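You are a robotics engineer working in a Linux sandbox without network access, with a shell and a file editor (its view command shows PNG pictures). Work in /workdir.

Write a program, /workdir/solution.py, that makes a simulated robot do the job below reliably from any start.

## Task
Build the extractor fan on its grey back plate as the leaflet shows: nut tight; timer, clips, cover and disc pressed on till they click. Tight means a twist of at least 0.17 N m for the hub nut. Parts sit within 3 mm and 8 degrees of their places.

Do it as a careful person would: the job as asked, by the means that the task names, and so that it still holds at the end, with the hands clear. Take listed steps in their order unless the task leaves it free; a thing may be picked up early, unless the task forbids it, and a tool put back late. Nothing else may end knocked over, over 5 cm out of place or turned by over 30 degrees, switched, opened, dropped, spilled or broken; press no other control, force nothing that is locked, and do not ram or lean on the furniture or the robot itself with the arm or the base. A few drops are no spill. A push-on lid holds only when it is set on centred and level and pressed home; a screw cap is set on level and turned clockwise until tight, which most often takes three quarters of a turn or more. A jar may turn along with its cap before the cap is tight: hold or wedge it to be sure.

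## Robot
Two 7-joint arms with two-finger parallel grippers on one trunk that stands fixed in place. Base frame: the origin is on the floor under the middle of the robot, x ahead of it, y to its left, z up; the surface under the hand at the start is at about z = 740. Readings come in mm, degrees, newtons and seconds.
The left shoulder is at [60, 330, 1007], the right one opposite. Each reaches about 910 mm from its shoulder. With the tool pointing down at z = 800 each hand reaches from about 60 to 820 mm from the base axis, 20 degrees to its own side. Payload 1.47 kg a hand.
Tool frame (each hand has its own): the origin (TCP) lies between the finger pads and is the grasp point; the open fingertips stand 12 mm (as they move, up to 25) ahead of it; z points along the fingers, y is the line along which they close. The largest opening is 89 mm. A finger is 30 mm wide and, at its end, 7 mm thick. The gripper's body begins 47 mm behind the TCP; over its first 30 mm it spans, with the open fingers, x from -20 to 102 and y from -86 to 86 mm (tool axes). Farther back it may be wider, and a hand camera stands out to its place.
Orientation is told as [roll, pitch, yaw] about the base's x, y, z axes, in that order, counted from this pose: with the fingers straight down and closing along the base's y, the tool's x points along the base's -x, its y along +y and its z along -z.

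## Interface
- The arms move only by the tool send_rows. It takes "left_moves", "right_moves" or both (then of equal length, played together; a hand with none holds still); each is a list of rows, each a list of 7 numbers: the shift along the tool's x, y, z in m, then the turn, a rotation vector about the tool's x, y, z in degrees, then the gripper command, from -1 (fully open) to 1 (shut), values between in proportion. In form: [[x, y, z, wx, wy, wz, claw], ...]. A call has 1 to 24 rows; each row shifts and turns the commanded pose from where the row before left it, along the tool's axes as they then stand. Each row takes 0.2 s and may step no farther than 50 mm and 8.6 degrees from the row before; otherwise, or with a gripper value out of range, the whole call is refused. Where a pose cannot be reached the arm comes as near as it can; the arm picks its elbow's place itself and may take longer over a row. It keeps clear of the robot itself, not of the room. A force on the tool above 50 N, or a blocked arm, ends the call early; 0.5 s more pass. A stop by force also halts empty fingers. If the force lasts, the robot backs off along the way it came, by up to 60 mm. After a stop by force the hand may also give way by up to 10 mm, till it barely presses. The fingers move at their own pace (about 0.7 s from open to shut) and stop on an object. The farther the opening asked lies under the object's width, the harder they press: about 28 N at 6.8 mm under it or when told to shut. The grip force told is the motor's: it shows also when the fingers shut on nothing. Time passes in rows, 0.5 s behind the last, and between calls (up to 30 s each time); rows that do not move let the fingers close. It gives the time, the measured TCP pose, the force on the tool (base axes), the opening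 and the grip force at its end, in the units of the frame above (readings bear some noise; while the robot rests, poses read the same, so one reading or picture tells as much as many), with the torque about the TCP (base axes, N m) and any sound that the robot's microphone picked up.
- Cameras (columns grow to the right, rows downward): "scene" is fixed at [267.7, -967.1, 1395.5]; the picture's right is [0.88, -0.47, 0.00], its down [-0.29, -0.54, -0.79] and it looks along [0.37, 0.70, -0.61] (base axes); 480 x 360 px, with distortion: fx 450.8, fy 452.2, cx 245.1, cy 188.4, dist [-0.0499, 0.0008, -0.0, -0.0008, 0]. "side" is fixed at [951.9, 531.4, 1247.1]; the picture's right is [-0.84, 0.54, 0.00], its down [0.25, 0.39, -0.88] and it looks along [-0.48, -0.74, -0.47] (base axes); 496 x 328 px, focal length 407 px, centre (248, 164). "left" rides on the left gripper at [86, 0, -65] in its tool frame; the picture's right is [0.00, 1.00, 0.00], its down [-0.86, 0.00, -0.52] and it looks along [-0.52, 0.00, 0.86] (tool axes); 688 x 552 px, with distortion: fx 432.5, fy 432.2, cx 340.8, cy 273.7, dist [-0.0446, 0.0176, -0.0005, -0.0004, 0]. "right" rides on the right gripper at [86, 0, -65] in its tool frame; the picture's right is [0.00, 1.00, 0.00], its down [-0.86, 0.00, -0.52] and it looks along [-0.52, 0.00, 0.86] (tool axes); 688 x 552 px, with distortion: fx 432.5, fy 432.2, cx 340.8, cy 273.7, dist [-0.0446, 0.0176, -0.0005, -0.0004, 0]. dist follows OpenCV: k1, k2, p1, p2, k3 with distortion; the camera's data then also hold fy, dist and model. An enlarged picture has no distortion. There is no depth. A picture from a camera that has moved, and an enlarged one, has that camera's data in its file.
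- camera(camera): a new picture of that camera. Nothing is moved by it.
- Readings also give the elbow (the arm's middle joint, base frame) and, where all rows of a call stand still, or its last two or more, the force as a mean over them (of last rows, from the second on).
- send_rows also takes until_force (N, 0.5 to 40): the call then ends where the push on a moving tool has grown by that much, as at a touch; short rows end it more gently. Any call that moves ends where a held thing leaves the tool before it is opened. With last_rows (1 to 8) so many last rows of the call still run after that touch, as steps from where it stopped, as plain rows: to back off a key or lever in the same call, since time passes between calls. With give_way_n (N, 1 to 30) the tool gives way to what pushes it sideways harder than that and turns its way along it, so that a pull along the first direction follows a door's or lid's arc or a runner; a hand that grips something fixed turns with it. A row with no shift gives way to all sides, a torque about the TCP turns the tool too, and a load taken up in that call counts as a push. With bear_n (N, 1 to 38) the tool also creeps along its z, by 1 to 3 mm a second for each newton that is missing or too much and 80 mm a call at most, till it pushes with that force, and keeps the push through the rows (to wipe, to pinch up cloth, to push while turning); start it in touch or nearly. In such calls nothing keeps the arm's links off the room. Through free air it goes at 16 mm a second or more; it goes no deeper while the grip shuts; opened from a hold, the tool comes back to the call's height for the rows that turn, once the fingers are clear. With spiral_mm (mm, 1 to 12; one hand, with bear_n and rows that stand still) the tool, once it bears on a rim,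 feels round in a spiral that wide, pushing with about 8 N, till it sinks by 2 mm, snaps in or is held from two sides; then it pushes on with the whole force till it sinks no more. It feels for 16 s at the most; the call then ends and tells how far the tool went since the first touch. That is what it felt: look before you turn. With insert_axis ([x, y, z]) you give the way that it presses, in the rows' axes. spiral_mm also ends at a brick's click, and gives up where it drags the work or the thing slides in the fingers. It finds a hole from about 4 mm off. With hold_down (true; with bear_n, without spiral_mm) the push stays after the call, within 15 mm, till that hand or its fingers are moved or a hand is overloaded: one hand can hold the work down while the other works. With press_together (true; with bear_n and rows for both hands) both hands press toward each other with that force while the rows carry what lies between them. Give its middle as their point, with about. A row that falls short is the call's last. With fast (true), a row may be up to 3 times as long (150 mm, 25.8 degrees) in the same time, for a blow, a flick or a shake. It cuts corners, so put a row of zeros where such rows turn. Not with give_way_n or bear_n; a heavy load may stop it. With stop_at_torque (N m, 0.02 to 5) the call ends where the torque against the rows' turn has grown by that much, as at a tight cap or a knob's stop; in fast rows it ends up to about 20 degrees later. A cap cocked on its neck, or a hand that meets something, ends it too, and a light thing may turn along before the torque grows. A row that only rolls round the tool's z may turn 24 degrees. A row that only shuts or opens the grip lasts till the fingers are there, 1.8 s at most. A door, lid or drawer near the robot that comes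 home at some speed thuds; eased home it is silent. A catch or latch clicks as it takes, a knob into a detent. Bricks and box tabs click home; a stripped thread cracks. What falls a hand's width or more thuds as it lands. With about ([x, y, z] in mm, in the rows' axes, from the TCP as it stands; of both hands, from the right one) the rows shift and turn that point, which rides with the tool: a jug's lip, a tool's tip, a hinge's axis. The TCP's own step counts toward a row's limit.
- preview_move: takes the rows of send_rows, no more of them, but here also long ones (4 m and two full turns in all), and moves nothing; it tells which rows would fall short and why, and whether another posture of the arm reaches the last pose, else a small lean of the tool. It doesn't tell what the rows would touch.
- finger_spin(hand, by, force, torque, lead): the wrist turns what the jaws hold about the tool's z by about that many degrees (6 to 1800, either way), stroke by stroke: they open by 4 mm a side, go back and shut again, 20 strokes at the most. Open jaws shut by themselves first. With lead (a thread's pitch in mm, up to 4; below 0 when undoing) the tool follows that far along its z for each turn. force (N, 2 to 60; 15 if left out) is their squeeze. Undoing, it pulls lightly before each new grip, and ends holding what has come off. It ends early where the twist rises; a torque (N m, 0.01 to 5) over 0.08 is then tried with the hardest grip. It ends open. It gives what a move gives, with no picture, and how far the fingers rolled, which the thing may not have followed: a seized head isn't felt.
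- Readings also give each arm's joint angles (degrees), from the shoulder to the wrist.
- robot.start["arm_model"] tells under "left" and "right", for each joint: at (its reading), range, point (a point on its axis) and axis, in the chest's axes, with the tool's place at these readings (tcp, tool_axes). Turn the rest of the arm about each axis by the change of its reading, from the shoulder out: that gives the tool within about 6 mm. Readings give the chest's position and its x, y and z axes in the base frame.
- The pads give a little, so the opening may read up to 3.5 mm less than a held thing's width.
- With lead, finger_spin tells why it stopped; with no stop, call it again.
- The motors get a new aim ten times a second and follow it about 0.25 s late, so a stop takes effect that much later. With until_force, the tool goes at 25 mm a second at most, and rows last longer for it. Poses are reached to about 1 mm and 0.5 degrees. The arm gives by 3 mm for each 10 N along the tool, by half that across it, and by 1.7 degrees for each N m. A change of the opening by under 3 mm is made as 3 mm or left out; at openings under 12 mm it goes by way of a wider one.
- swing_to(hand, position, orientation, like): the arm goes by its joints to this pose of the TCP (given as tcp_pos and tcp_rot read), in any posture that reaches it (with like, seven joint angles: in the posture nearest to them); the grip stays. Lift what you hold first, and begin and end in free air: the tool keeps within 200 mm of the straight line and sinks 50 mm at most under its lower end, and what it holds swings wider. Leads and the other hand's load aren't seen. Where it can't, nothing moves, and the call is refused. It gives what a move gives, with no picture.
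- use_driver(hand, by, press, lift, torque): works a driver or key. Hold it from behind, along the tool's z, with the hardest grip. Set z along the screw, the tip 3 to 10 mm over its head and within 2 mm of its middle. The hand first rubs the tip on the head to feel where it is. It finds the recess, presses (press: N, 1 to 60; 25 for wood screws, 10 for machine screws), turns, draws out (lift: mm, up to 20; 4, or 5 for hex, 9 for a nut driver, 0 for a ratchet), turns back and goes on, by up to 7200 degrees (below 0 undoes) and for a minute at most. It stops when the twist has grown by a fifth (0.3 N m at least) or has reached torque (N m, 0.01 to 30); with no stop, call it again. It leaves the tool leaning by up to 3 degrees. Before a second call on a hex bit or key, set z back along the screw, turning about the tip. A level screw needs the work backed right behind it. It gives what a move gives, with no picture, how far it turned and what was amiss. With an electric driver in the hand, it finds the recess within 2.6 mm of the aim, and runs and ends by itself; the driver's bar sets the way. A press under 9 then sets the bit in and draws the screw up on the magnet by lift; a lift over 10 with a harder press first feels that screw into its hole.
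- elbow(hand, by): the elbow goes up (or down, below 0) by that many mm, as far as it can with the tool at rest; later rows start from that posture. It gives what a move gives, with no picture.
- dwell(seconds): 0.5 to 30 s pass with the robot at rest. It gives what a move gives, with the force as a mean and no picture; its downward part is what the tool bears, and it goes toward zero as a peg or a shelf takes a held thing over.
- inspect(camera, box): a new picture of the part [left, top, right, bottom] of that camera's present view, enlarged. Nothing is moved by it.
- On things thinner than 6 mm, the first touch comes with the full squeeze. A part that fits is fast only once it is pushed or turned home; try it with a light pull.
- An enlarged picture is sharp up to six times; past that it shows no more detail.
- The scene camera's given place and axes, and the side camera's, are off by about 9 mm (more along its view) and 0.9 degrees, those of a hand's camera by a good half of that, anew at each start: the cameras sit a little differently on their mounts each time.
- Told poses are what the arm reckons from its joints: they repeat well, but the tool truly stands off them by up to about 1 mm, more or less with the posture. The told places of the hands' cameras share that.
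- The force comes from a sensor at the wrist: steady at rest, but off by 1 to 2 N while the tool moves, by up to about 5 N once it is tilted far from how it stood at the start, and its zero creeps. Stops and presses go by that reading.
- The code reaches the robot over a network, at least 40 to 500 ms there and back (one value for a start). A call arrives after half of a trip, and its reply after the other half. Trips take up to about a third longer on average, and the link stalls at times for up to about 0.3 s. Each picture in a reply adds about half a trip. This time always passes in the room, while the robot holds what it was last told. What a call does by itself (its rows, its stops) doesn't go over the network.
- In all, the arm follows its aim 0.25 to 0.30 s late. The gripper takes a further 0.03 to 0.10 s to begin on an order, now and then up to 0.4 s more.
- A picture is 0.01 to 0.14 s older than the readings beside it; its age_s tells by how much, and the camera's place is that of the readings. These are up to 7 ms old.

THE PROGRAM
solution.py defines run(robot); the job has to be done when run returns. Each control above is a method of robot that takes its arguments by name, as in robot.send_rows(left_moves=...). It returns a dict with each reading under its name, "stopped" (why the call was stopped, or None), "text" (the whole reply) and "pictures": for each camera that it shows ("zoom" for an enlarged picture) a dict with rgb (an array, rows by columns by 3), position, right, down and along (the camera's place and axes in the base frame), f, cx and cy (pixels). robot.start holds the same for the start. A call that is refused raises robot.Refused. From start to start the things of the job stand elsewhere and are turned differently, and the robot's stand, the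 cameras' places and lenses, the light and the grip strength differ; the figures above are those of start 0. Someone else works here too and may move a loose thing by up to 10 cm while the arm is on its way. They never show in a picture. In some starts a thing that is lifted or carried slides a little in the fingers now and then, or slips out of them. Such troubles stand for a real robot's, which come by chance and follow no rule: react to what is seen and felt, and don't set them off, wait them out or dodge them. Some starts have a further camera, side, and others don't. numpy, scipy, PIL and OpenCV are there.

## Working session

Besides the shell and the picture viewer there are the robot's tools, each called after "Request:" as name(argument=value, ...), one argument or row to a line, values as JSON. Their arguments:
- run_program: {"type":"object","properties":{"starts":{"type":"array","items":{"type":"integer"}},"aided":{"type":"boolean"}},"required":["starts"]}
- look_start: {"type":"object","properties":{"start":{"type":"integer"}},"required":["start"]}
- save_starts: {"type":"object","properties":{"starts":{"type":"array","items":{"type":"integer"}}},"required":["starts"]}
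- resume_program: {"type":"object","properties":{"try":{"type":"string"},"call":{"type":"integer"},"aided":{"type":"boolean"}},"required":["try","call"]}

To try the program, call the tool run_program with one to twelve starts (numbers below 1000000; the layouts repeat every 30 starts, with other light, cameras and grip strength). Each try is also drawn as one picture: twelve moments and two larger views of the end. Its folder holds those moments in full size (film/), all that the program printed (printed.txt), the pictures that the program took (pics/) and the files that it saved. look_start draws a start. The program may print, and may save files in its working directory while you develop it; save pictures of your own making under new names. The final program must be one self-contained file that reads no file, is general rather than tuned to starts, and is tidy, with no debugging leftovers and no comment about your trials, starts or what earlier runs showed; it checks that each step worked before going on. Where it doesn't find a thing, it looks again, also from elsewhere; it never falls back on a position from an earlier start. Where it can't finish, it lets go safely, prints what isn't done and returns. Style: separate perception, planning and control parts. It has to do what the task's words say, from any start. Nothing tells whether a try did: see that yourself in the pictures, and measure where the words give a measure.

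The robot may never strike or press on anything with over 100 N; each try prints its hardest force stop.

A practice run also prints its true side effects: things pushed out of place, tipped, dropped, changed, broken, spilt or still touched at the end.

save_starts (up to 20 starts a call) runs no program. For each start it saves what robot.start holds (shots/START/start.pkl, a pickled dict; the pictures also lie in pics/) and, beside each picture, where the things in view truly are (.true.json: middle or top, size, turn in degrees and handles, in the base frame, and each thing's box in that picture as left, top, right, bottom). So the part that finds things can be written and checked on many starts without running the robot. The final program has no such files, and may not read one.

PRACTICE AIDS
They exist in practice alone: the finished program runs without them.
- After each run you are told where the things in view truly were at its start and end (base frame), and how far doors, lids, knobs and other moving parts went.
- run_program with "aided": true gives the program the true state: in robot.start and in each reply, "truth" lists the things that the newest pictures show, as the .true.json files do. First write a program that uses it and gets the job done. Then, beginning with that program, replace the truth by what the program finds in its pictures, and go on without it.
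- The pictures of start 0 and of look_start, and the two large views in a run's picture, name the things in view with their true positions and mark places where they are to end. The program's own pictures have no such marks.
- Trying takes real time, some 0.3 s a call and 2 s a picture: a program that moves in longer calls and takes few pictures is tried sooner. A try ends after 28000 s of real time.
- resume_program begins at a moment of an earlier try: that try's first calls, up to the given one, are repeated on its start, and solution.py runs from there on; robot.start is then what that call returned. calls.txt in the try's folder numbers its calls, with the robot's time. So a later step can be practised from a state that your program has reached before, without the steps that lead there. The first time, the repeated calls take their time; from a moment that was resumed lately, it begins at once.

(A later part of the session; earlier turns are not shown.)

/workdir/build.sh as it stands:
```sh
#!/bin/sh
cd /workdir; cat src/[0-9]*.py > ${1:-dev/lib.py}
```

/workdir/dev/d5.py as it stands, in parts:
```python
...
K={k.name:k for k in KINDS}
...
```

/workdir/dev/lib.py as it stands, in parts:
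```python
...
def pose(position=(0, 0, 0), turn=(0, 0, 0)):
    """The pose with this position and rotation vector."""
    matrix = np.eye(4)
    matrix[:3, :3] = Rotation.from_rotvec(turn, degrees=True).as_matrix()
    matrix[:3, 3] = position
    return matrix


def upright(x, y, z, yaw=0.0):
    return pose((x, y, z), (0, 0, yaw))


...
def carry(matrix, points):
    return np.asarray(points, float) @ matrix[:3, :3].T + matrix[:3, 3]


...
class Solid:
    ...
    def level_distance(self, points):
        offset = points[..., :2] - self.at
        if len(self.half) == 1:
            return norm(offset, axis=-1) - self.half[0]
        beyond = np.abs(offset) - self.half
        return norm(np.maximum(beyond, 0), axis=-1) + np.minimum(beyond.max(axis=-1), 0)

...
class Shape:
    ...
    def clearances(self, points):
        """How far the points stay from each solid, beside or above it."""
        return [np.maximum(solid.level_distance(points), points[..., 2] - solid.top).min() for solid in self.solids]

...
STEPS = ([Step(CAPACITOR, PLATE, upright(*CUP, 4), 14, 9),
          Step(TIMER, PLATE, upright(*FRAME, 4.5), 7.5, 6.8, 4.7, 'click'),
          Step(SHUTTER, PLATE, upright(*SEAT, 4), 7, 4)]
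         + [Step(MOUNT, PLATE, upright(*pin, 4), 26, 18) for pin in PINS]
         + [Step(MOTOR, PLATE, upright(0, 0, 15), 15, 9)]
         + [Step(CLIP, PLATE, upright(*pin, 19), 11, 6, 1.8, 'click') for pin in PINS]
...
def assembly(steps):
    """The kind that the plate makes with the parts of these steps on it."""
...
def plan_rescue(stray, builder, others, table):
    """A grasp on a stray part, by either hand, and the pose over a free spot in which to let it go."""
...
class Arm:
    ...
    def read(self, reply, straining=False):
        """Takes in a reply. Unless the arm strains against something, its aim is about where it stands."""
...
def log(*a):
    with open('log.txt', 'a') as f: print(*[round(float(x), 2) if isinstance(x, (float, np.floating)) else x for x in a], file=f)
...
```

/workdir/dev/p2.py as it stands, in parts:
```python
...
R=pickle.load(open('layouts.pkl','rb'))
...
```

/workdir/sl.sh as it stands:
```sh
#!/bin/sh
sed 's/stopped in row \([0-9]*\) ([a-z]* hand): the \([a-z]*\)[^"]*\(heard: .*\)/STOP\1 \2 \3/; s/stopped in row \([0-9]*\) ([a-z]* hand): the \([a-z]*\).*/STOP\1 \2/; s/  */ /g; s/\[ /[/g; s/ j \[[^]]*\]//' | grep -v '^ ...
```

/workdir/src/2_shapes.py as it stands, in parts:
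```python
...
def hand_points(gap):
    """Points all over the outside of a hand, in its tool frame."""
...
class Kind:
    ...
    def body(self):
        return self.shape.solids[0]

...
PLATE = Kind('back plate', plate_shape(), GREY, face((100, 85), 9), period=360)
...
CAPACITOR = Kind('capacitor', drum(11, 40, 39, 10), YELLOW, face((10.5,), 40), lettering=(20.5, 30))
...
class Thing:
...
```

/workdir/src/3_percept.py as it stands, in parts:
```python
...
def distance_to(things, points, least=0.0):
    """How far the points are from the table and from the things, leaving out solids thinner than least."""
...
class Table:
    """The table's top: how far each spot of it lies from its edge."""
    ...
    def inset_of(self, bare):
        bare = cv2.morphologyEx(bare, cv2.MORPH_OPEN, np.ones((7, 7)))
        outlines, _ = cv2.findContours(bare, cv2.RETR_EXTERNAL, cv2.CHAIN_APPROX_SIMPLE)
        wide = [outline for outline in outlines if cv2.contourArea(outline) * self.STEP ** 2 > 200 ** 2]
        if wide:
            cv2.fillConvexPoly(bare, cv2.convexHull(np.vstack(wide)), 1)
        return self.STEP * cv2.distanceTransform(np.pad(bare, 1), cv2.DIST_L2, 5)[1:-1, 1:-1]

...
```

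View /workdir/pics/m.png

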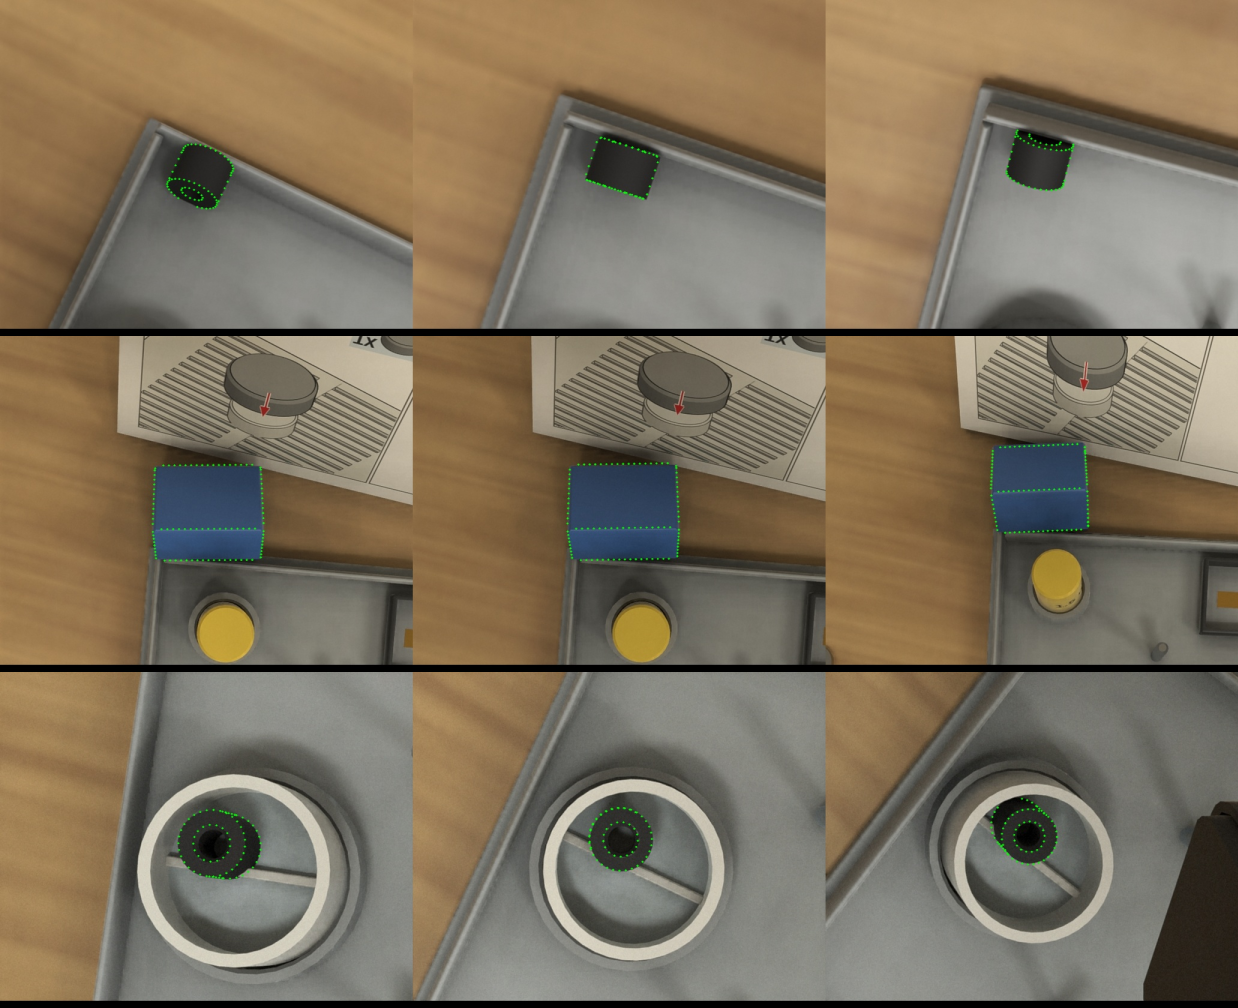

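```bash
cd /workdir; cat > dev/wt.py <<'E'
import glob,re,numpy as np
from collections import defaultdict
num=lambda l:[float(x) for x in re.findall(r'-?\d+\.?\d*',l)]
D=defaultdict(list)
for f in sorted(glob.glob('/workdir/runs/0[45]*/log.txt')):
    L=open(f).read().split('\n'); k=None
    for i,l in enumerate(L):
        if l.startswith('====='): k=l.split()[1]
        if l.startswith('at grasp') and L[i+1].startswith('   .') and L[i+2].startswith('   .'):
            a,b,c=num(L[i-1]),num(L[i+1]),num(L[i+2])
            if 20<c[3]-b[3]<30: D[k].append((c[9]-a[9],c[9]-b[9],f[14:-8]))
for k,v in D.items():
    A=np.array([x[:2] for x in v]); print(k,len(v),'vs open',np.percentile(A[:,0],[0,5,50,95,100]).round(1),'vs shut',np.percentile(A[:,1],[0,5,50,95,100]).round(1),sorted(v)[:2])
E
python3 dev/wt.py; grep -A9 "^rescue" runs/051_start11/log.txt | grep -A3 "at grasp" | tail -24 | ./sl.sh 150
```

```text
capacitor 48 vs open [-4.1 -0.8 -0.3  0.1  0.2] vs shut [-4.5 -1.  -0.4 -0.1  0. ] [(-4.1000000000000005, -4.5, '040_start7'), (-0.9, -1.0, '045_start17')]
timer 43 vs open [-1.  -0.9 -0.4 -0.   0.2] vs shut [-1.9 -1.1 -0.5 -0.1  0. ] [(-1.0, -0.9, '046_start24'), (-1.0, -0.8, '045_start19')]
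shutter 37 vs open [-1.  -0.6 -0.3  0.2  0.3] vs shut [-2.8 -2.5 -0.2  0.   0.1] [(-1.0, -1.1, '048_start177'), (-0.7, -0.7, '048_start148')]
mount 119 vs open [-2.3 -0.7 -0.2  0.3  0.6] vs shut [-2.3 -0.8 -0.2  0.2  0.6] [(-2.3, -2.3, '051_start11'), (-1.2, -1.1, '041_start2')]
motor 28 vs open [-2.7 -2.6 -2.2 -1.8 -1.7] vs shut [-6.2 -5.1 -2.5 -2.  -1.7] [(-2.6999999999999997, -3.1999999999999997, '048_start121'), (-2.6, -2.6, '045_start19')]
clip 77 vs open [-0.8 -0.6 -0.1  0.3  0.6] vs shut [-2.5 -0.7 -0.2  0.2  0.5] [(-0.8, -0.8, '048_start148'), (-0.7, -0.8, '042_start14')]
impeller 30 vs open [-1.3 -0.9 -0.4  0.   0.2] vs shut [-2.  -1.6 -0.5 -0.2 -0.1] [(-1.3, -1.6, '048_start148'), (-0.9, -0.6, '050_start148')]
nut 31 vs open [-1.  -0.8 -0.5 -0.1 -0.1] vs shut [-1.  -1.  -0.6 -0.3 -0.3] [(-1.0, -1.0, '045_start21'), (-0.8, -1.0, '046_start25')]
cover 24 vs open [-2.6 -2.6 -2.1 -1.8 -1.4] vs shut [-3.5 -3.2 -2.1 -1.8 -1.5] [(-2.6, -2.3000000000000003, '045_start19'), (-2.6, -2.1, '046_start24')]
disc 22 vs open [-1.  -0.7 -0.4 -0.1  0.3] vs shut [-0.9 -0.8 -0.4 -0.1  0. ] [(-1.0, -0.9, '045_start19'), (-0.7, -0.8, '045_start17')]
at grasp [0.48 0.14 -0.38 0.03 -0. 0.11]
 . 1983.1 r [491.1 1.4 769.9] [0.1 0. -81.2] F [0.1 2.1 0.6] T -0.01 g 14.7 5.3
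 . 1984.6 r [490.9 1. 795. ] [0.1 0. -81.3] F [0.1 2.2 0.3] T -0.02 g 14.7 5.2
 . 1987.8 r [490.1 0.8 786. ] [-0.2 0. -142.3] F [-0.1 2. 0.5] T -0.02 g 14.7 4.9
--
at grasp [0.32 0.09 -4.19 0.1 -0. -0.19]
 . 2043.7 r [488.7 -0.2 825. ] [0. 0.2 -108.3] F [-0.3 2.3 -0.1] T -0.02 g 27.5 0.0
TROUBLE the fingers met something on the way to the mount
 . 2047.0 r [456.6 -23.8 1010.4] [0.4 31.2 -142.4] F [-1.2 5.1 1.6] T -0.4 g 88.9 0.1
--
at grasp [0.15 -0.32 -0.62 -0.1 0.1 0.19]
 . 2104.4 l [487.1 0.4 769.8] [0.1 0.1 -114.6] F [-1.3 -0.1 0.4] T -0.02 g 14.1 3.1
 . 2105.9 l [486.9 0.1 795.8] [0.1 0.1 -114.6] F [-1.2 0.1 0.2] T -0.01 g 14.1 3.2
 . 2109.4 l [489.5 -0.5 788.9] [0. 0.1 165.2] F [-1.5 -0.2 0.3] T -0.01 g 12.8 0.0 STOP13 held
--
at grasp [-0.21 -0.13 -0.38 -0.1 -0.2 0.06]
 . 2178.5 l [484.9 -0. 769.3] [0.1 -0.2 -153.8] F [-0.9 -0.4 0.7] T -0.01 g 14.7 4.6
 . 2180.0 l [485.2 -0.7 794.5] [0.1 -0.1 -153.8] F [-0.8 -0.2 0.2] T -0.03 g 14.7 5.3
 . 2183.4 l [490.3 -0.5 786.2] [0. 0. 142.6] F [-0.9 0.1 0.2] T -0.01 g 14.7 5.3
--
at grasp [3.61 -1.19 -9.6 0.47 0. 0.3 ]
 . 2261.6 l [560.9 -82.6 825.7] [0.5 23.9 51.7] F [-1.6 -0.2 0.1] T 0.07 g 27.5 0.2
TROUBLE the fingers met something on the way to the mount
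 . 2267.4 l [305.3 387.2 1059.4] [-0.4 0.2 175.8] F [-1.4 0.1 0.3] T -0.02 g 27.5 0.1
```

```bash
cd /workdir; ./build.sh; cd dev; cat > p5.py <<'E'
# random resting poses of small parts on and by the plate: is there a rescue?
from p2 import *
def scene(seed):
    rng=np.random.default_rng(seed); i=rng.integers(30); n=rng.choice([3,4,5,7,8,9,0,11]); kind=STEPS[n].kind
    table=Table.__new__(Table); table.inset=table.inset_of((R[i][0]>0).astype(np.uint8)); things=[Thing(K[a],p.copy()) for a,p in R[i][1]]
    work=next(t for t in things if t.kind is PLATE)
    for s in STEPS[:n+1]: things.remove(next(t for t in things if t.kind is s.kind))
    work.kind=assembly(STEPS[:n]); r,h=kind.body.half[0],kind.body.top
    while True:
        mode=rng.choice(['up','lie','lie','down'] if kind is not CAPACITOR else ['lie']); xy=rng.uniform(-1,1,2)*(125,110); z=4 if (abs(xy)<(100,85)).all() else 0
        tilt={'up':0,'lie':90,'down':180}[mode]
        place=work.place@upright(*xy,z+(r if mode=='lie' else h/2),rng.uniform(0,360))@pose(turn=(tilt,0,0))@pose(-kind.middle); place[2,3]+=740-work.place[2,3]
        pts=np.vstack([carry(place,kind.shape.hull),carry(place,kind.middle)])
        local=carry(inv(work.place),pts)
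        if distance_to(things,pts).min()>-0.9 and all(s.level_distance(local[-1])>r or s.top<5 for s in work.kind.shape.solids if not s.bore or s.bore<20 or n>2): return Thing(kind,place),things,table,(seed,int(i),int(n),kind.name,str(mode),xy.round())
def one(seed):
    stray,things,table,info=scene(seed); t0=time.time()
    g,l=plan_rescue(stray,'right',things,table)
    room=None
    if g: room=min(min(c for t in things for c in t.kind.shape.clearances(carry(inv(t.place)@stray.place@g.grip,hand_points(round(w))))) for w in(g.width,g.width+g.spare))
    return info,g and round(g.cost,1),room and round(room,1),round(time.time()-t0,1)
if __name__=='__main__':
    with Pool(2) as p: X=p.map(one,range(120))
    for x in X:
        if not x[1] or x[2]<1.5: print(*x[0],*x[1:])
    print(sum(not x[1] for x in X),sum(bool(x[1]) and x[2]<1.5 for x in X),len(X),np.mean([x[3] for x in X]))
E
time python3 p5.py
```

```text
2 25 5 mount up [ 79. -90.] 10.3 1.0 3.7
6 13 8 clip lie [-94. -99.] None None 1.2
12 18 5 mount down [-78. -71.] None None 10.1
14 4 0 capacitor lie [-35.  45.] 10.2 0.7 5.5
17 22 0 capacitor lie [-71. -25.] 13.3 0.8 4.6
26 25 7 clip lie [-108.   47.] 13.5 1.0 1.3
39 29 8 clip lie [42. 58.] None None 2.3
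45 27 8 clip lie [43. 28.] None None 3.3
53 22 3 mount lie [-42.  95.] None None 1.6
56 11 9 clip lie [120.  49.] None None 1.1
59 23 8 clip up [-37. -68.] 5.2 0.8 16.4
62 13 8 clip lie [-119.  -85.] None None 1.1
68 14 7 clip lie [43. 28.] None None 3.0
69 1 8 clip lie [79. 10.] None None 3.8
79 3 11 nut down [ 106. -102.] None None 4.7
84 19 9 clip lie [-19.  59.] None None 3.7
88 15 4 mount lie [-110.  -29.] 9.4 0.6 1.5
91 22 5 mount lie [ 18. -68.] None None 3.7
96 24 9 clip lie [-67.  69.] None None 2.9
102 13 4 mount down [56. 92.] 14.4 1.1 4.7
107 3 9 clip lie [-106.  -19.] 11.4 1.2 1.5
115 18 9 clip up [11. 71.] 3.7 0.7 8.5
13 9 120 3.0875
real	3m32.034s
user	6m2.484s
sys	0m0.170s
```

```bash
cd /workdir && ls && wc -l src/*.py && cat final.sh build.sh && ls runs | tail -12
```

```text
build.sh
dev
drops.sh
final.sh
mont.py
pics
rdrop.sh
rec.sh
resume.sh
runs
shots
show.sh
sl.sh
sm.sh
solution.py
src
src_024
src_035
src_044
src_046
start0
tr.py
   229 src/1_geometry.py
   213 src/2_shapes.py
   570 src/3_percept.py
   327 src/4_plan.py
   195 src/5_control.py
   437 src/6_job.py
    59 src/9_dev.py
  2030 total
#!/bin/sh
# final.sh: the clean solution.py
cd /workdir; python3 - <<'P'
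import glob,re
s=''.join(open(f).read().rstrip('\n')+'\n\n\n' for f in sorted(glob.glob('src/[0-8]*.py')))
s=s.replace("        if not load_state(self):  # DEV\n            self.survey()\n","        self.survey()\n")
s=''.join(l for l in s.splitlines(True) if not l.rstrip().endswith('# DEV'))
s=re.sub(r'\n{4,}','\n\n\n',s).rstrip('\n')+'\n'
assert 'DEV' not in s
open('solution.py','w').write(s)
for i,l in enumerate(s.split('\n')):
    if len(l)>120: print('long',i+1,len(l))
P
python3 -c "import solution" && wc -l solution.py
#!/bin/sh
cd /workdir; cat src/[0-9]*.py > ${1:-dev/lib.py}
047_start147
048_start120
048_start121
048_start132
048_start138
048_start148
048_start177
049_start148
050_start148
051_start11
051_start3
051_start8
```

```bash
cd /workdir && cat src/6_job.py
```

```text
# ======================================================================================
# The job
# ======================================================================================

SURVEY_SPOTS = {'left': ((580, 0), (290, 0), (290, 300), (580, 300)),
                'right': ((580, -230), (290, -230), (290, -540), (580, -540))}
SURVEY_HEIGHT = 1085
TOUR_SHIFTS = ((0, 0, 0), (60, 70, -20), (-30, -70, -20))
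CAMERA_LEAN = 31         # with the hand pitched by this much its camera looks straight down
STROKE = 120             # the wrist turns the nut this far to either side of the middle of its range
ATTEMPTS = 8


class Job:
    def __init__(self, robot):
        self.arms = {side: Arm(robot, side) for side in SHOULDERS}
        self.things = []       # all that stands on the table or is in a hand
        self.work = None       # the plate, with what has been fitted on it
        self.done = []
        self.table = self.builder = None

    def others(self, *things):
        return [other for other in self.things if other not in things]

    # ---- moving about ----

    def travel(self, arm, target):
        for other in self.arms.values():
            if other is not arm or arm.wound and not arm.load:
                self.rest(other)
        self.go_over(arm, target)

    def go_over(self, arm, target):
        points = hand_points(round(max(arm.gap, arm.opening)))
        if arm.load:
            points = np.vstack([points, carry(arm.grip, arm.load.kind.shape.hull)])
        stopped = arm.follow(plan_route(arm.side, arm.tool, target, points, self.others(arm.load)))
        if stopped or norm(arm.tool[:3, 3] - target[:3, 3]) > 12:
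            raise Trouble(f'the {arm.side} hand did not get there: {stopped}')

    def rest(self, arm):
        target = tool_pose(REST_SPOTS[arm.side], (0, 0, 180))
        if norm(arm.tool[:3, 3] - target[:3, 3]) > 30:
            self.go_over(arm, target)
        if arm.wound:
            self.unwind(arm)

    def unwind(self, arm):
        """Swings a resting arm into its usual posture. A wrist that has flipped over is stretched out for that."""
        spot = REST_SPOTS[arm.side]
        try:
            arm.swing(spot)
        except Trouble:
            self.go_over(arm, tool_pose(np.add(spot, (150, 0, 20)), (0, 60, 180)))
            arm.swing(np.add(spot, (150, 0, 20)).tolist(), 60)
            self.go_over(arm, tool_pose(spot, (0, 0, 180)))

    # ---- looking ----

    def look_from(self, arm, position, bearing):
        """A view straight down, with the hand as near to a position as it gets."""
        arm.set_gap(OPEN_GAP)
        with suppress(Trouble):
            self.travel(arm, tool_pose(position, (0, CAMERA_LEAN, bearing + 180)))
        if not arm.calibrated:
            arm.calibrate()
        return arm.look()

    def tour(self, shift):
        """Views of the whole table, from both hands."""
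        views = []
        for side, arm in self.arms.items():
            views += [self.look_from(arm, np.add((*spot, SURVEY_HEIGHT), shift), 0) for spot in SURVEY_SPOTS[side]]
        return views

    def survey(self):
        """Finds all things, going round again from other spots as long as one is missing."""
        for side in ('right', 'left'):
            with suppress(Trouble):
                self.arms[side].swing(REST_SPOTS[side])
        wanted = {kind: kind.count for kind in KINDS}
        for shift in TOUR_SHIFTS:
            views = self.tour(shift)
            self.table = self.table or Table(views)
            for thing in find_things(views, wanted, Table.REGION, self.things):
                log('found', thing.kind.name, six(thing.place), thing.score)  # DEV
                self.things.append(thing)
                wanted[thing.kind] -= 1
            keep('survey', views, self.things, [])  # DEV
            wanted = {kind: count for kind, count in wanted.items() if count}
            if not wanted:
                break
        if PLATE in wanted:
            raise Stuck('the back plate is nowhere to be seen')
        self.work = next(thing for thing in self.things if thing.kind is PLATE)
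        self.builder = self.arms[min(SHOULDERS, key=lambda side: norm(self.work.place[:3, 3] - SHOULDERS[side]))]

    def looker(self, spot):
        """The arm to look at a spot with: the builder, unless the spot lies well over on the other's side."""
        nearest = min(SHOULDERS, key=lambda side: norm(spot - SHOULDERS[side][:2]) - 60 * (side == self.builder.side))
        return self.arms[nearest]

    def look_down(self, arm, spot, height, points=None):
        """A view from straight above a spot. If points are given, it is enlarged to them."""
        offset = np.array(spot) - SHOULDERS[arm.side][:2]
        bearing = azimuth(arm.side, np.array(spot))
        position = SHOULDERS[arm.side][:2] + np.clip(norm(offset) - 40, 260, 560) * heading(bearing)
        view = self.look_from(arm, (max(position[0], 280), position[1], height), bearing)
        return view if points is None else arm.close_up(view, points)

    def look_closer(self, guess, others):
        """How a part lies, from enlarged views of its ends and from above; None if it isn't there after all."""
        kind, middle = guess.kind, guess.middle
        along = heading(np.degrees(np.arctan2(*guess.place[1::-1, 2])) if 30 < lean_of(guess.place) < 150 else 90)
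        around = middle + grid(*[(1, 1)] * 3) * (max(kind.bulk, kind.radius) + 8)
        arm, height = self.looker(middle[:2]), max(980, middle[2] + 1.8 * kind.bulk)
        views = [self.look_down(arm, middle[:2] + offset * along, height, around) for offset in (-130, 0, 130)]
        found = find_stray(views, kind, middle[:2] + np.array([[-1.2], [1.2]]) * kind.bulk, others, [guess])
        log('closer', kind.name, [(six(t.place), lean_of(t.place).round(), round(t.score, 2)) for t in found])  # DEV
        keep('closer', views, found[:1] or [guess], others)  # DEV
        return found[0] if found and found[0].score > 0.5 else None

    def search(self, kind, spot, others):
        """Looks for a thing that has gone from a spot: from above it, from all round, then all over the table."""
        arm, mistakes = self.looker(spot), []
        views = [self.look_down(arm, spot, 1010)]
        for offset in ((0, -150), (0, 150), (-150, 0), (150, 0), None):
            views += [self.look_down(arm, spot + offset, 1010)] if offset else self.tour(TOUR_SHIFTS[0])
            region = spot + np.array([[-1], [1]]) * (60 * len(views) + 40) if offset else Table.REGION
            guesses = find_things(views, {kind: 1}, region, others)
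            if kind.name == PLATE.name and guesses:
                return guesses[0]
            if kind in HOLDS:
                guesses += find_stray(views, kind, region, others)
            log('guesses', kind.name, spot, [(six(t.place), round(t.score, 2)) for t in guesses])  # DEV
            keep('search', views[-2:] if len(views) == 2 else views[-1:], guesses[:1] or [Thing(kind, upright(*spot, 0))], others)  # DEV
            for guess in sorted(guesses, key=lambda guess: -guess.score):
                if guess.score > 0.7 - 0.1 * len(views) and all(norm(guess.middle - mistake.middle) > kind.bulk / 2
                                                                for mistake in mistakes):
                    thing = self.look_closer(guess, others)
                    if thing:
                        return thing
                    mistakes.append(guess)
        raise Stuck(f'the {kind.name} is nowhere to be seen')

    def relocate(self, thing, views):
        """Updates the place of a thing that stands on the table from new views. Gives how far it has moved."""
        others = self.others(thing)
        seen = refit(thing, views, others, 7)
        log('refit', thing.kind.name, six(inv(thing.place) @ seen.place), seen.score)  # DEV
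        keep('refit', views, [seen], others)  # DEV
        if seen.score < (0.4 if thing.kind.size > 60 else 0.55):
            found = find_things(views[:1], {thing.kind: 1}, thing.place[:2, 3] + [[-130], [130]], others)
            if not found or thing is not self.work and apart(found[0].place, thing.place) < 10:
                thing.lost, thing.awry = True, thing is not self.work
                raise Trouble(f'the {thing.kind.name} does not stand where it stood')
            seen = refit(found[0], views[:1], others, 1)
            log('moved', thing.kind.name, six(seen.place), seen.score)  # DEV
        moved = apart(thing.place, seen.place) + abs(yaw_of(inv(thing.place) @ seen.place))
        thing.place = seen.place
        return moved

    # ---- taking and leaving ----

    def pick(self, thing, grasp):
        arm = self.approach(thing, thing.place, grasp)
        view = arm.look()
        views = [view, arm.close_up(view, carry(thing.place, thing.kind.shape.points))]
        if self.relocate(thing, views) > 8:
            raise Trouble(f'the {thing.kind.name} has been moved')
        self.seize(thing, thing.place, grasp)

    def approach(self, thing, place, grasp):
        arm = self.arms[grasp.side]
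        arm.set_gap(grasp.width + grasp.spare)
        with trying(thing, arm.side, place @ grasp.grip):
            self.travel(arm, raised(place @ grasp.grip, LOOK_HEIGHT))
        return arm

    def seize(self, thing, place, grasp):
        arm, target = self.arms[grasp.side], place @ grasp.grip
        arm.settle(raised(target, thing.kind.face.top - HOLDS[thing.kind].tips + 18), 1.0)
        arm.go(target, 5, until_force=8)
        log('at grasp', six(inv(target) @ arm.tool))  # DEV
        if norm(arm.tool[:3, 3] - target[:3, 3]) > 4:
            arm.go(raised(target, LOOK_HEIGHT))
            thing.failures.append((arm.side, target))
            raise Trouble(f'the fingers met something on the way to the {thing.kind.name}')
        arm.width = grasp.width
        arm.move_fingers(grasp.width - HOLDS[thing.kind].nip if HOLDS[thing.kind].nip else 0)
        if not arm.holding:
            arm.move_fingers(grasp.width + grasp.spare)
            arm.go(raised(target, LOOK_HEIGHT))
            raise Trouble(f'the fingers missed the {thing.kind.name}')
        arm.load, arm.grip, arm.origin = thing, inv(arm.tool) @ place, place
        arm.grip[1, 3] -= carry(arm.grip, thing.kind.middle)[1]
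        arm.go(raised(arm.tool, 25), 10)

    def release(self, arm):
        arm.load = None
        arm.move_fingers(arm.width + RELEASE_GAP)
        arm.go(raised(arm.tool, LOOK_HEIGHT), 15)

    def put_down(self, arm, place):
        thing = arm.load
        self.travel(arm, raised(place, 20) @ inv(arm.grip))
        arm.go(raised(place, -30) @ inv(arm.grip), 4, until_force=4)
        self.release(arm)
        thing.place = upright(*thing.place[:2, 3], TABLE_Z, yaw_of(thing.place))

    def take(self, step):
        """Picks up a part for a step, by way of a handier spot if need be. Gives the grasp."""
        if not any(thing.kind is step.kind for thing in self.things):
            self.things.append(Thing(step.kind, self.work.place, lost=True))
            self.recover()
        thing = min((thing for thing in self.things if thing.kind is step.kind),
                    key=lambda thing: apart(thing.place, self.work.place))
        seat = self.work.place @ step.seat
        for _ in range(3):
            grasp = plan_grasp(self.builder.side, thing, seat, self.things)
            if grasp:
                if step.kind is COVER:
                    self.measure_plate(step, grasp)
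                log('grasp', thing.kind.name, grasp.cost, six(inv(grasp.grip)), grasp.turn)  # DEV
                self.pick(thing, grasp)
                return grasp
            fetch, spot = plan_fetch(thing, self.builder.side, seat, self.things, self.table)
            if fetch:
                log('fetch', fetch.side, six(thing.place @ fetch.grip), 180 - lean_of(fetch.grip), six(spot))  # DEV
                self.pick(thing, fetch)
                self.put_down(self.arms[fetch.side], spot @ upright(0, 0, 0, fetch.turn))
            else:
                thing.failures.clear()
                self.rescue(thing, self.search(thing.kind, thing.place[:2, 3], self.others(thing)))
                self.recover()
        raise Trouble(f'no hand can take the {thing.kind.name}')

    # ---- fitting ----

    def guided(self, step, views):
        """The plate's pose as the step's own base shows it."""
        self.relocate(self.work, views)
        place, support = fit_edges(base_of(step), self.work.place, views, (0.8, 0.8, 0.3, 0, 0, 0.4), (0.9, 0.6, 0.4),
                                   self.others(self.work))
        log('guide', six(inv(self.work.place) @ place), support)  # DEV
        return place if support > 0.35 else self.work.place

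    def measure_plate(self, step, grasp):
        """The cover will hide the plate, so the plate is looked at beforehand, from about the same posture."""
        tool = self.work.place @ step.seat @ upright(0, 0, 0, grasp.turn) @ grasp.grip
        self.builder.set_gap(OPEN_GAP)
        self.travel(self.builder, tool @ pose((30, 0, -55)))
        view = self.builder.look()
        self.work.place = self.guided(step, [view])

    def line_up(self, arm, step, turn):
        """Brings the held part over its seat and looks at both. Gives the seat."""
        thing, offset = arm.load, step.seat @ upright(0, 0, 0, turn)
        self.travel(arm, raised(self.work.place @ offset, step.entry + 17) @ inv(arm.grip))
        view = arm.look()
        soles = carry(thing.place, thing.kind.shape.soles)
        views = [view, arm.close_up(view, np.vstack([soles, soles + (0, 0, thing.kind.face.top), soles - (0, 0, 25)]))]
        held = refit_held(thing, views)
        log('held', thing.kind.name, six(inv(arm.tool) @ held.place @ inv(arm.grip)), held.score)  # DEV
        keep('held', views, [held], [])  # DEV
        if held.score < 0.42:
            raise Trouble(f'the {thing.kind.name} sits askew in the fingers')
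        arm.grip, thing.place = inv(arm.tool) @ held.place, held.place
        return (self.work.place if step.kind is COVER else self.guided(step, views)) @ offset

    def lower(self, arm, step, seat):
        """Lowers the held part onto its pin or into its rim, till it bears on something."""
        thing, arm.clicked = arm.load, False
        guided = thing.kind.shape.soles if thing.kind.period else [(0, 0, 0)]
        arm.settle(raised(seat, step.entry + 3) @ inv(arm.grip), 0.55, carry(arm.grip, guided))
        log('over seat', six(inv(seat) @ thing.place))  # DEV
        for force in (5, 8, 13):
            arm.go(raised(seat, step.rest - 4) @ inv(arm.grip), 3, until_force=force)
            log('down', six(inv(seat) @ thing.place))  # DEV
            height = thing.place[2, 3] - seat[2, 3]
            if height < min(step.caught, step.rest + 2):
                break
        if height > step.caught:
            raise Trouble(f'the {thing.kind.name} does not go into its place')

    def push_home(self, step):
        """Pushes on a part with the fingertips. Gives how high they found it to stand over its seat."""
        arm, target = self.builder, plan_push(self.builder.side, step, self.work.place)
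        arm.set_gap(HOLDS[step.kind].straddle)
        arm.follow(plan_route(arm.side, arm.tool, raised(target, step.entry + 6), hand_points(20), []))
        arm.settle(raised(target, step.entry + 4), 1.0)
        touched = arm.go(raised(target, -5), 3, until_force=4)
        height = (arm.press(step.entry + 3) if touched else arm.tool[2, 3]) - target[2, 3]
        log('pushed', height, arm.clicked)  # DEV
        arm.go(raised(target, LOOK_HEIGHT), 15)
        return height

    def seated(self, step):
        """Whether a picture shows the part on its seat."""
        view = self.builder.look()
        self.relocate(self.work, [view])
        seat, around = self.work.place @ step.seat, [Thing(assembly(steps_before(step)), self.work.place)]
        seen = refit(Thing(step.kind, seat), [view], around, 1)
        log('seated', six(inv(seat) @ seen.place), seen.score)  # DEV
        keep('seated', [view], [seen], [])  # DEV
        if seen.score < 0.45:
            seen = self.look_closer(Thing(step.kind, seat), around + self.others(self.work))
        return seen is not None and norm(seen.place[:3, 3] - seat[:3, 3]) < 2.5 and lean_of(seen.place) < 6

    def screw_down(self, arm, step):
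        """Runs the nut down its thread, stroke by stroke, and tightens it. Gives whether it is tight."""
        level, turned, full = arm.aim[2, 3], 0.0, step.rest / PITCH * 360
        arm.load, twists, idle = None, [], arm.twist
        for _ in range(18):
            before = arm.roll
            if twists and twists[-1] > TIGHT / 2:
                seated = True
            else:
                arm.go(raised(arm.aim, -1.5), straining=True)
                seated = arm.turn(STROKE - before, 24 if turned < full - 500 else 8, stop_at_torque=0.08)
                turned += arm.roll - before
            log("stroke", _, turned)  # DEV
            if seated and arm.roll < STROKE - 30:
                twists.append(arm.twist_home(idle + 1.4 * TIGHT) - idle)
                log('twists', twists)  # DEV
                if len(twists) > 1 and (max(twists) > 1.3 * TIGHT or len(twists) > 3 and max(twists) > TIGHT):
                    return True
            arm.move_fingers(arm.width + RELEASE_GAP)
            arm.turn((0 if twists and twists[-1] > TIGHT / 2 else -STROKE) - arm.roll)
            arm.go(raised(arm.aim, level + 0.5 - min(turned, full) / 360 * PITCH - arm.aim[2, 3]))
            idle = arm.twist
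            arm.move_fingers(0)
        return False

    def fit(self, step, grasp):
        arm, thing = self.builder, self.builder.load
        with trying(thing, arm.side, self.work.place @ step.seat @ upright(0, 0, 0, grasp.turn) @ grasp.grip):
            seat = self.line_up(arm, step, grasp.turn)
            save_state(self, 'over' + step.kind.name)  # DEV
            self.lower(arm, step, seat)
        tight = step.fixing != 'screw' or self.screw_down(arm, step)
        self.release(arm)
        for _ in range(3):
            if step.fixing != 'click' or arm.clicked or self.push_home(step) < -3:
                break
        if not tight:
            raise Stuck(f'the {thing.kind.name} does not get tight')
        if step.fixing == 'click' and not arm.clicked:
            thing.lost = True
            raise Trouble(f'the {thing.kind.name} does not click')
        self.things.remove(thing)
        self.note(self.done + [step])
        if not self.seated(step):
            self.note(steps_before(step))
            self.things.append(thing)
            thing.lost = True
            raise Trouble(f'the {thing.kind.name} is not on its seat')

    def note(self, done):
        self.done, self.work.kind = done, assembly(done)

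    # ---- the whole ----

    def put_back(self, arm):
        if arm.load:
            self.put_down(arm, arm.origin)

    def recover(self):
        """Gets the hands empty and the things' places known again."""
        for arm in self.arms.values():
            self.put_back(arm)
        for thing, _ in itertools.product(self.things, range(4)):
            if thing.lost:
                self.retrieve(thing)
        if any(thing.lost for thing in self.things):
            raise Trouble('a part does not come to stand')

    def retrieve(self, thing):
        """Finds a lost thing. Unless it stands well on the table, it is stood there, to be looked at again."""
        stray = self.search(thing.kind, thing.place[:2, 3], self.others(thing))
        awry, thing.awry = thing.awry and apart(stray.place, thing.place) < 10, False
        if not awry and lean_of(stray.place) < 7 and abs(stray.place[2, 3] - TABLE_Z) < 3:
            thing.place, thing.lost = upright(*stray.middle[:2], TABLE_Z, yaw_of(stray.place)), False
        else:
            self.rescue(thing, stray)

    def rescue(self, thing, stray):
        """Takes a thing from where it was found, however it lies or is hemmed in, and stands it on a free spot."""
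        thing.place, stray.failures = upright(*stray.middle, yaw_of(stray.place)), thing.failures
        thing.lost = True
        grasp, landing = plan_rescue(stray, self.builder.side, self.others(thing), self.table)
        if not grasp:
            raise Trouble(f'no hand can get at the {thing.kind.name}')
        log('rescue', grasp.side, grasp.cost, grasp.width, grasp.spare, six(stray.place @ grasp.grip), 'to', six(landing), lean_of(landing), 180 - lean_of(landing @ grasp.grip))  # DEV
        arm = self.approach(thing, stray.place, grasp)
        self.seize(thing, stray.place, grasp)
        self.put_down(arm, landing @ grasp.grip @ arm.grip)

    def build(self):
        if not load_state(self):  # DEV
            self.survey()
        if 'experiment' in globals(): return experiment(self)  # DEV
        attempts = 0
        while len(self.done) < len(STEPS):
            step = STEPS[len(self.done)]
            try:
                self.recover()
                log('=====', step.kind.name)  # DEV
                save_state(self, len(self.done))  # DEV
                self.fit(step, self.take(step))
                attempts = 0
            except Trouble as trouble:
                log('TROUBLE', trouble)  # DEV
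                attempts += 1
                if attempts == ATTEMPTS:
                    raise Stuck(trouble) from trouble

    def withdraw(self):
        """Puts back what is still held and takes the hands away."""
        for action, arm in itertools.product((self.put_back, self.rest), self.arms.values()):
            try:
                action(arm)
            except Trouble as trouble:
                print(f'While leaving off: {trouble}.')


def run(robot):
    robot = Counted(robot)  # DEV
    job = Job(robot)
    try:
        job.build()
    except (Trouble, Stuck) as reason:
        print(f'Stopped: {reason}.')
        print('Not done:', ', '.join(step.kind.name for step in STEPS[len(job.done):]))
    job.withdraw()
```

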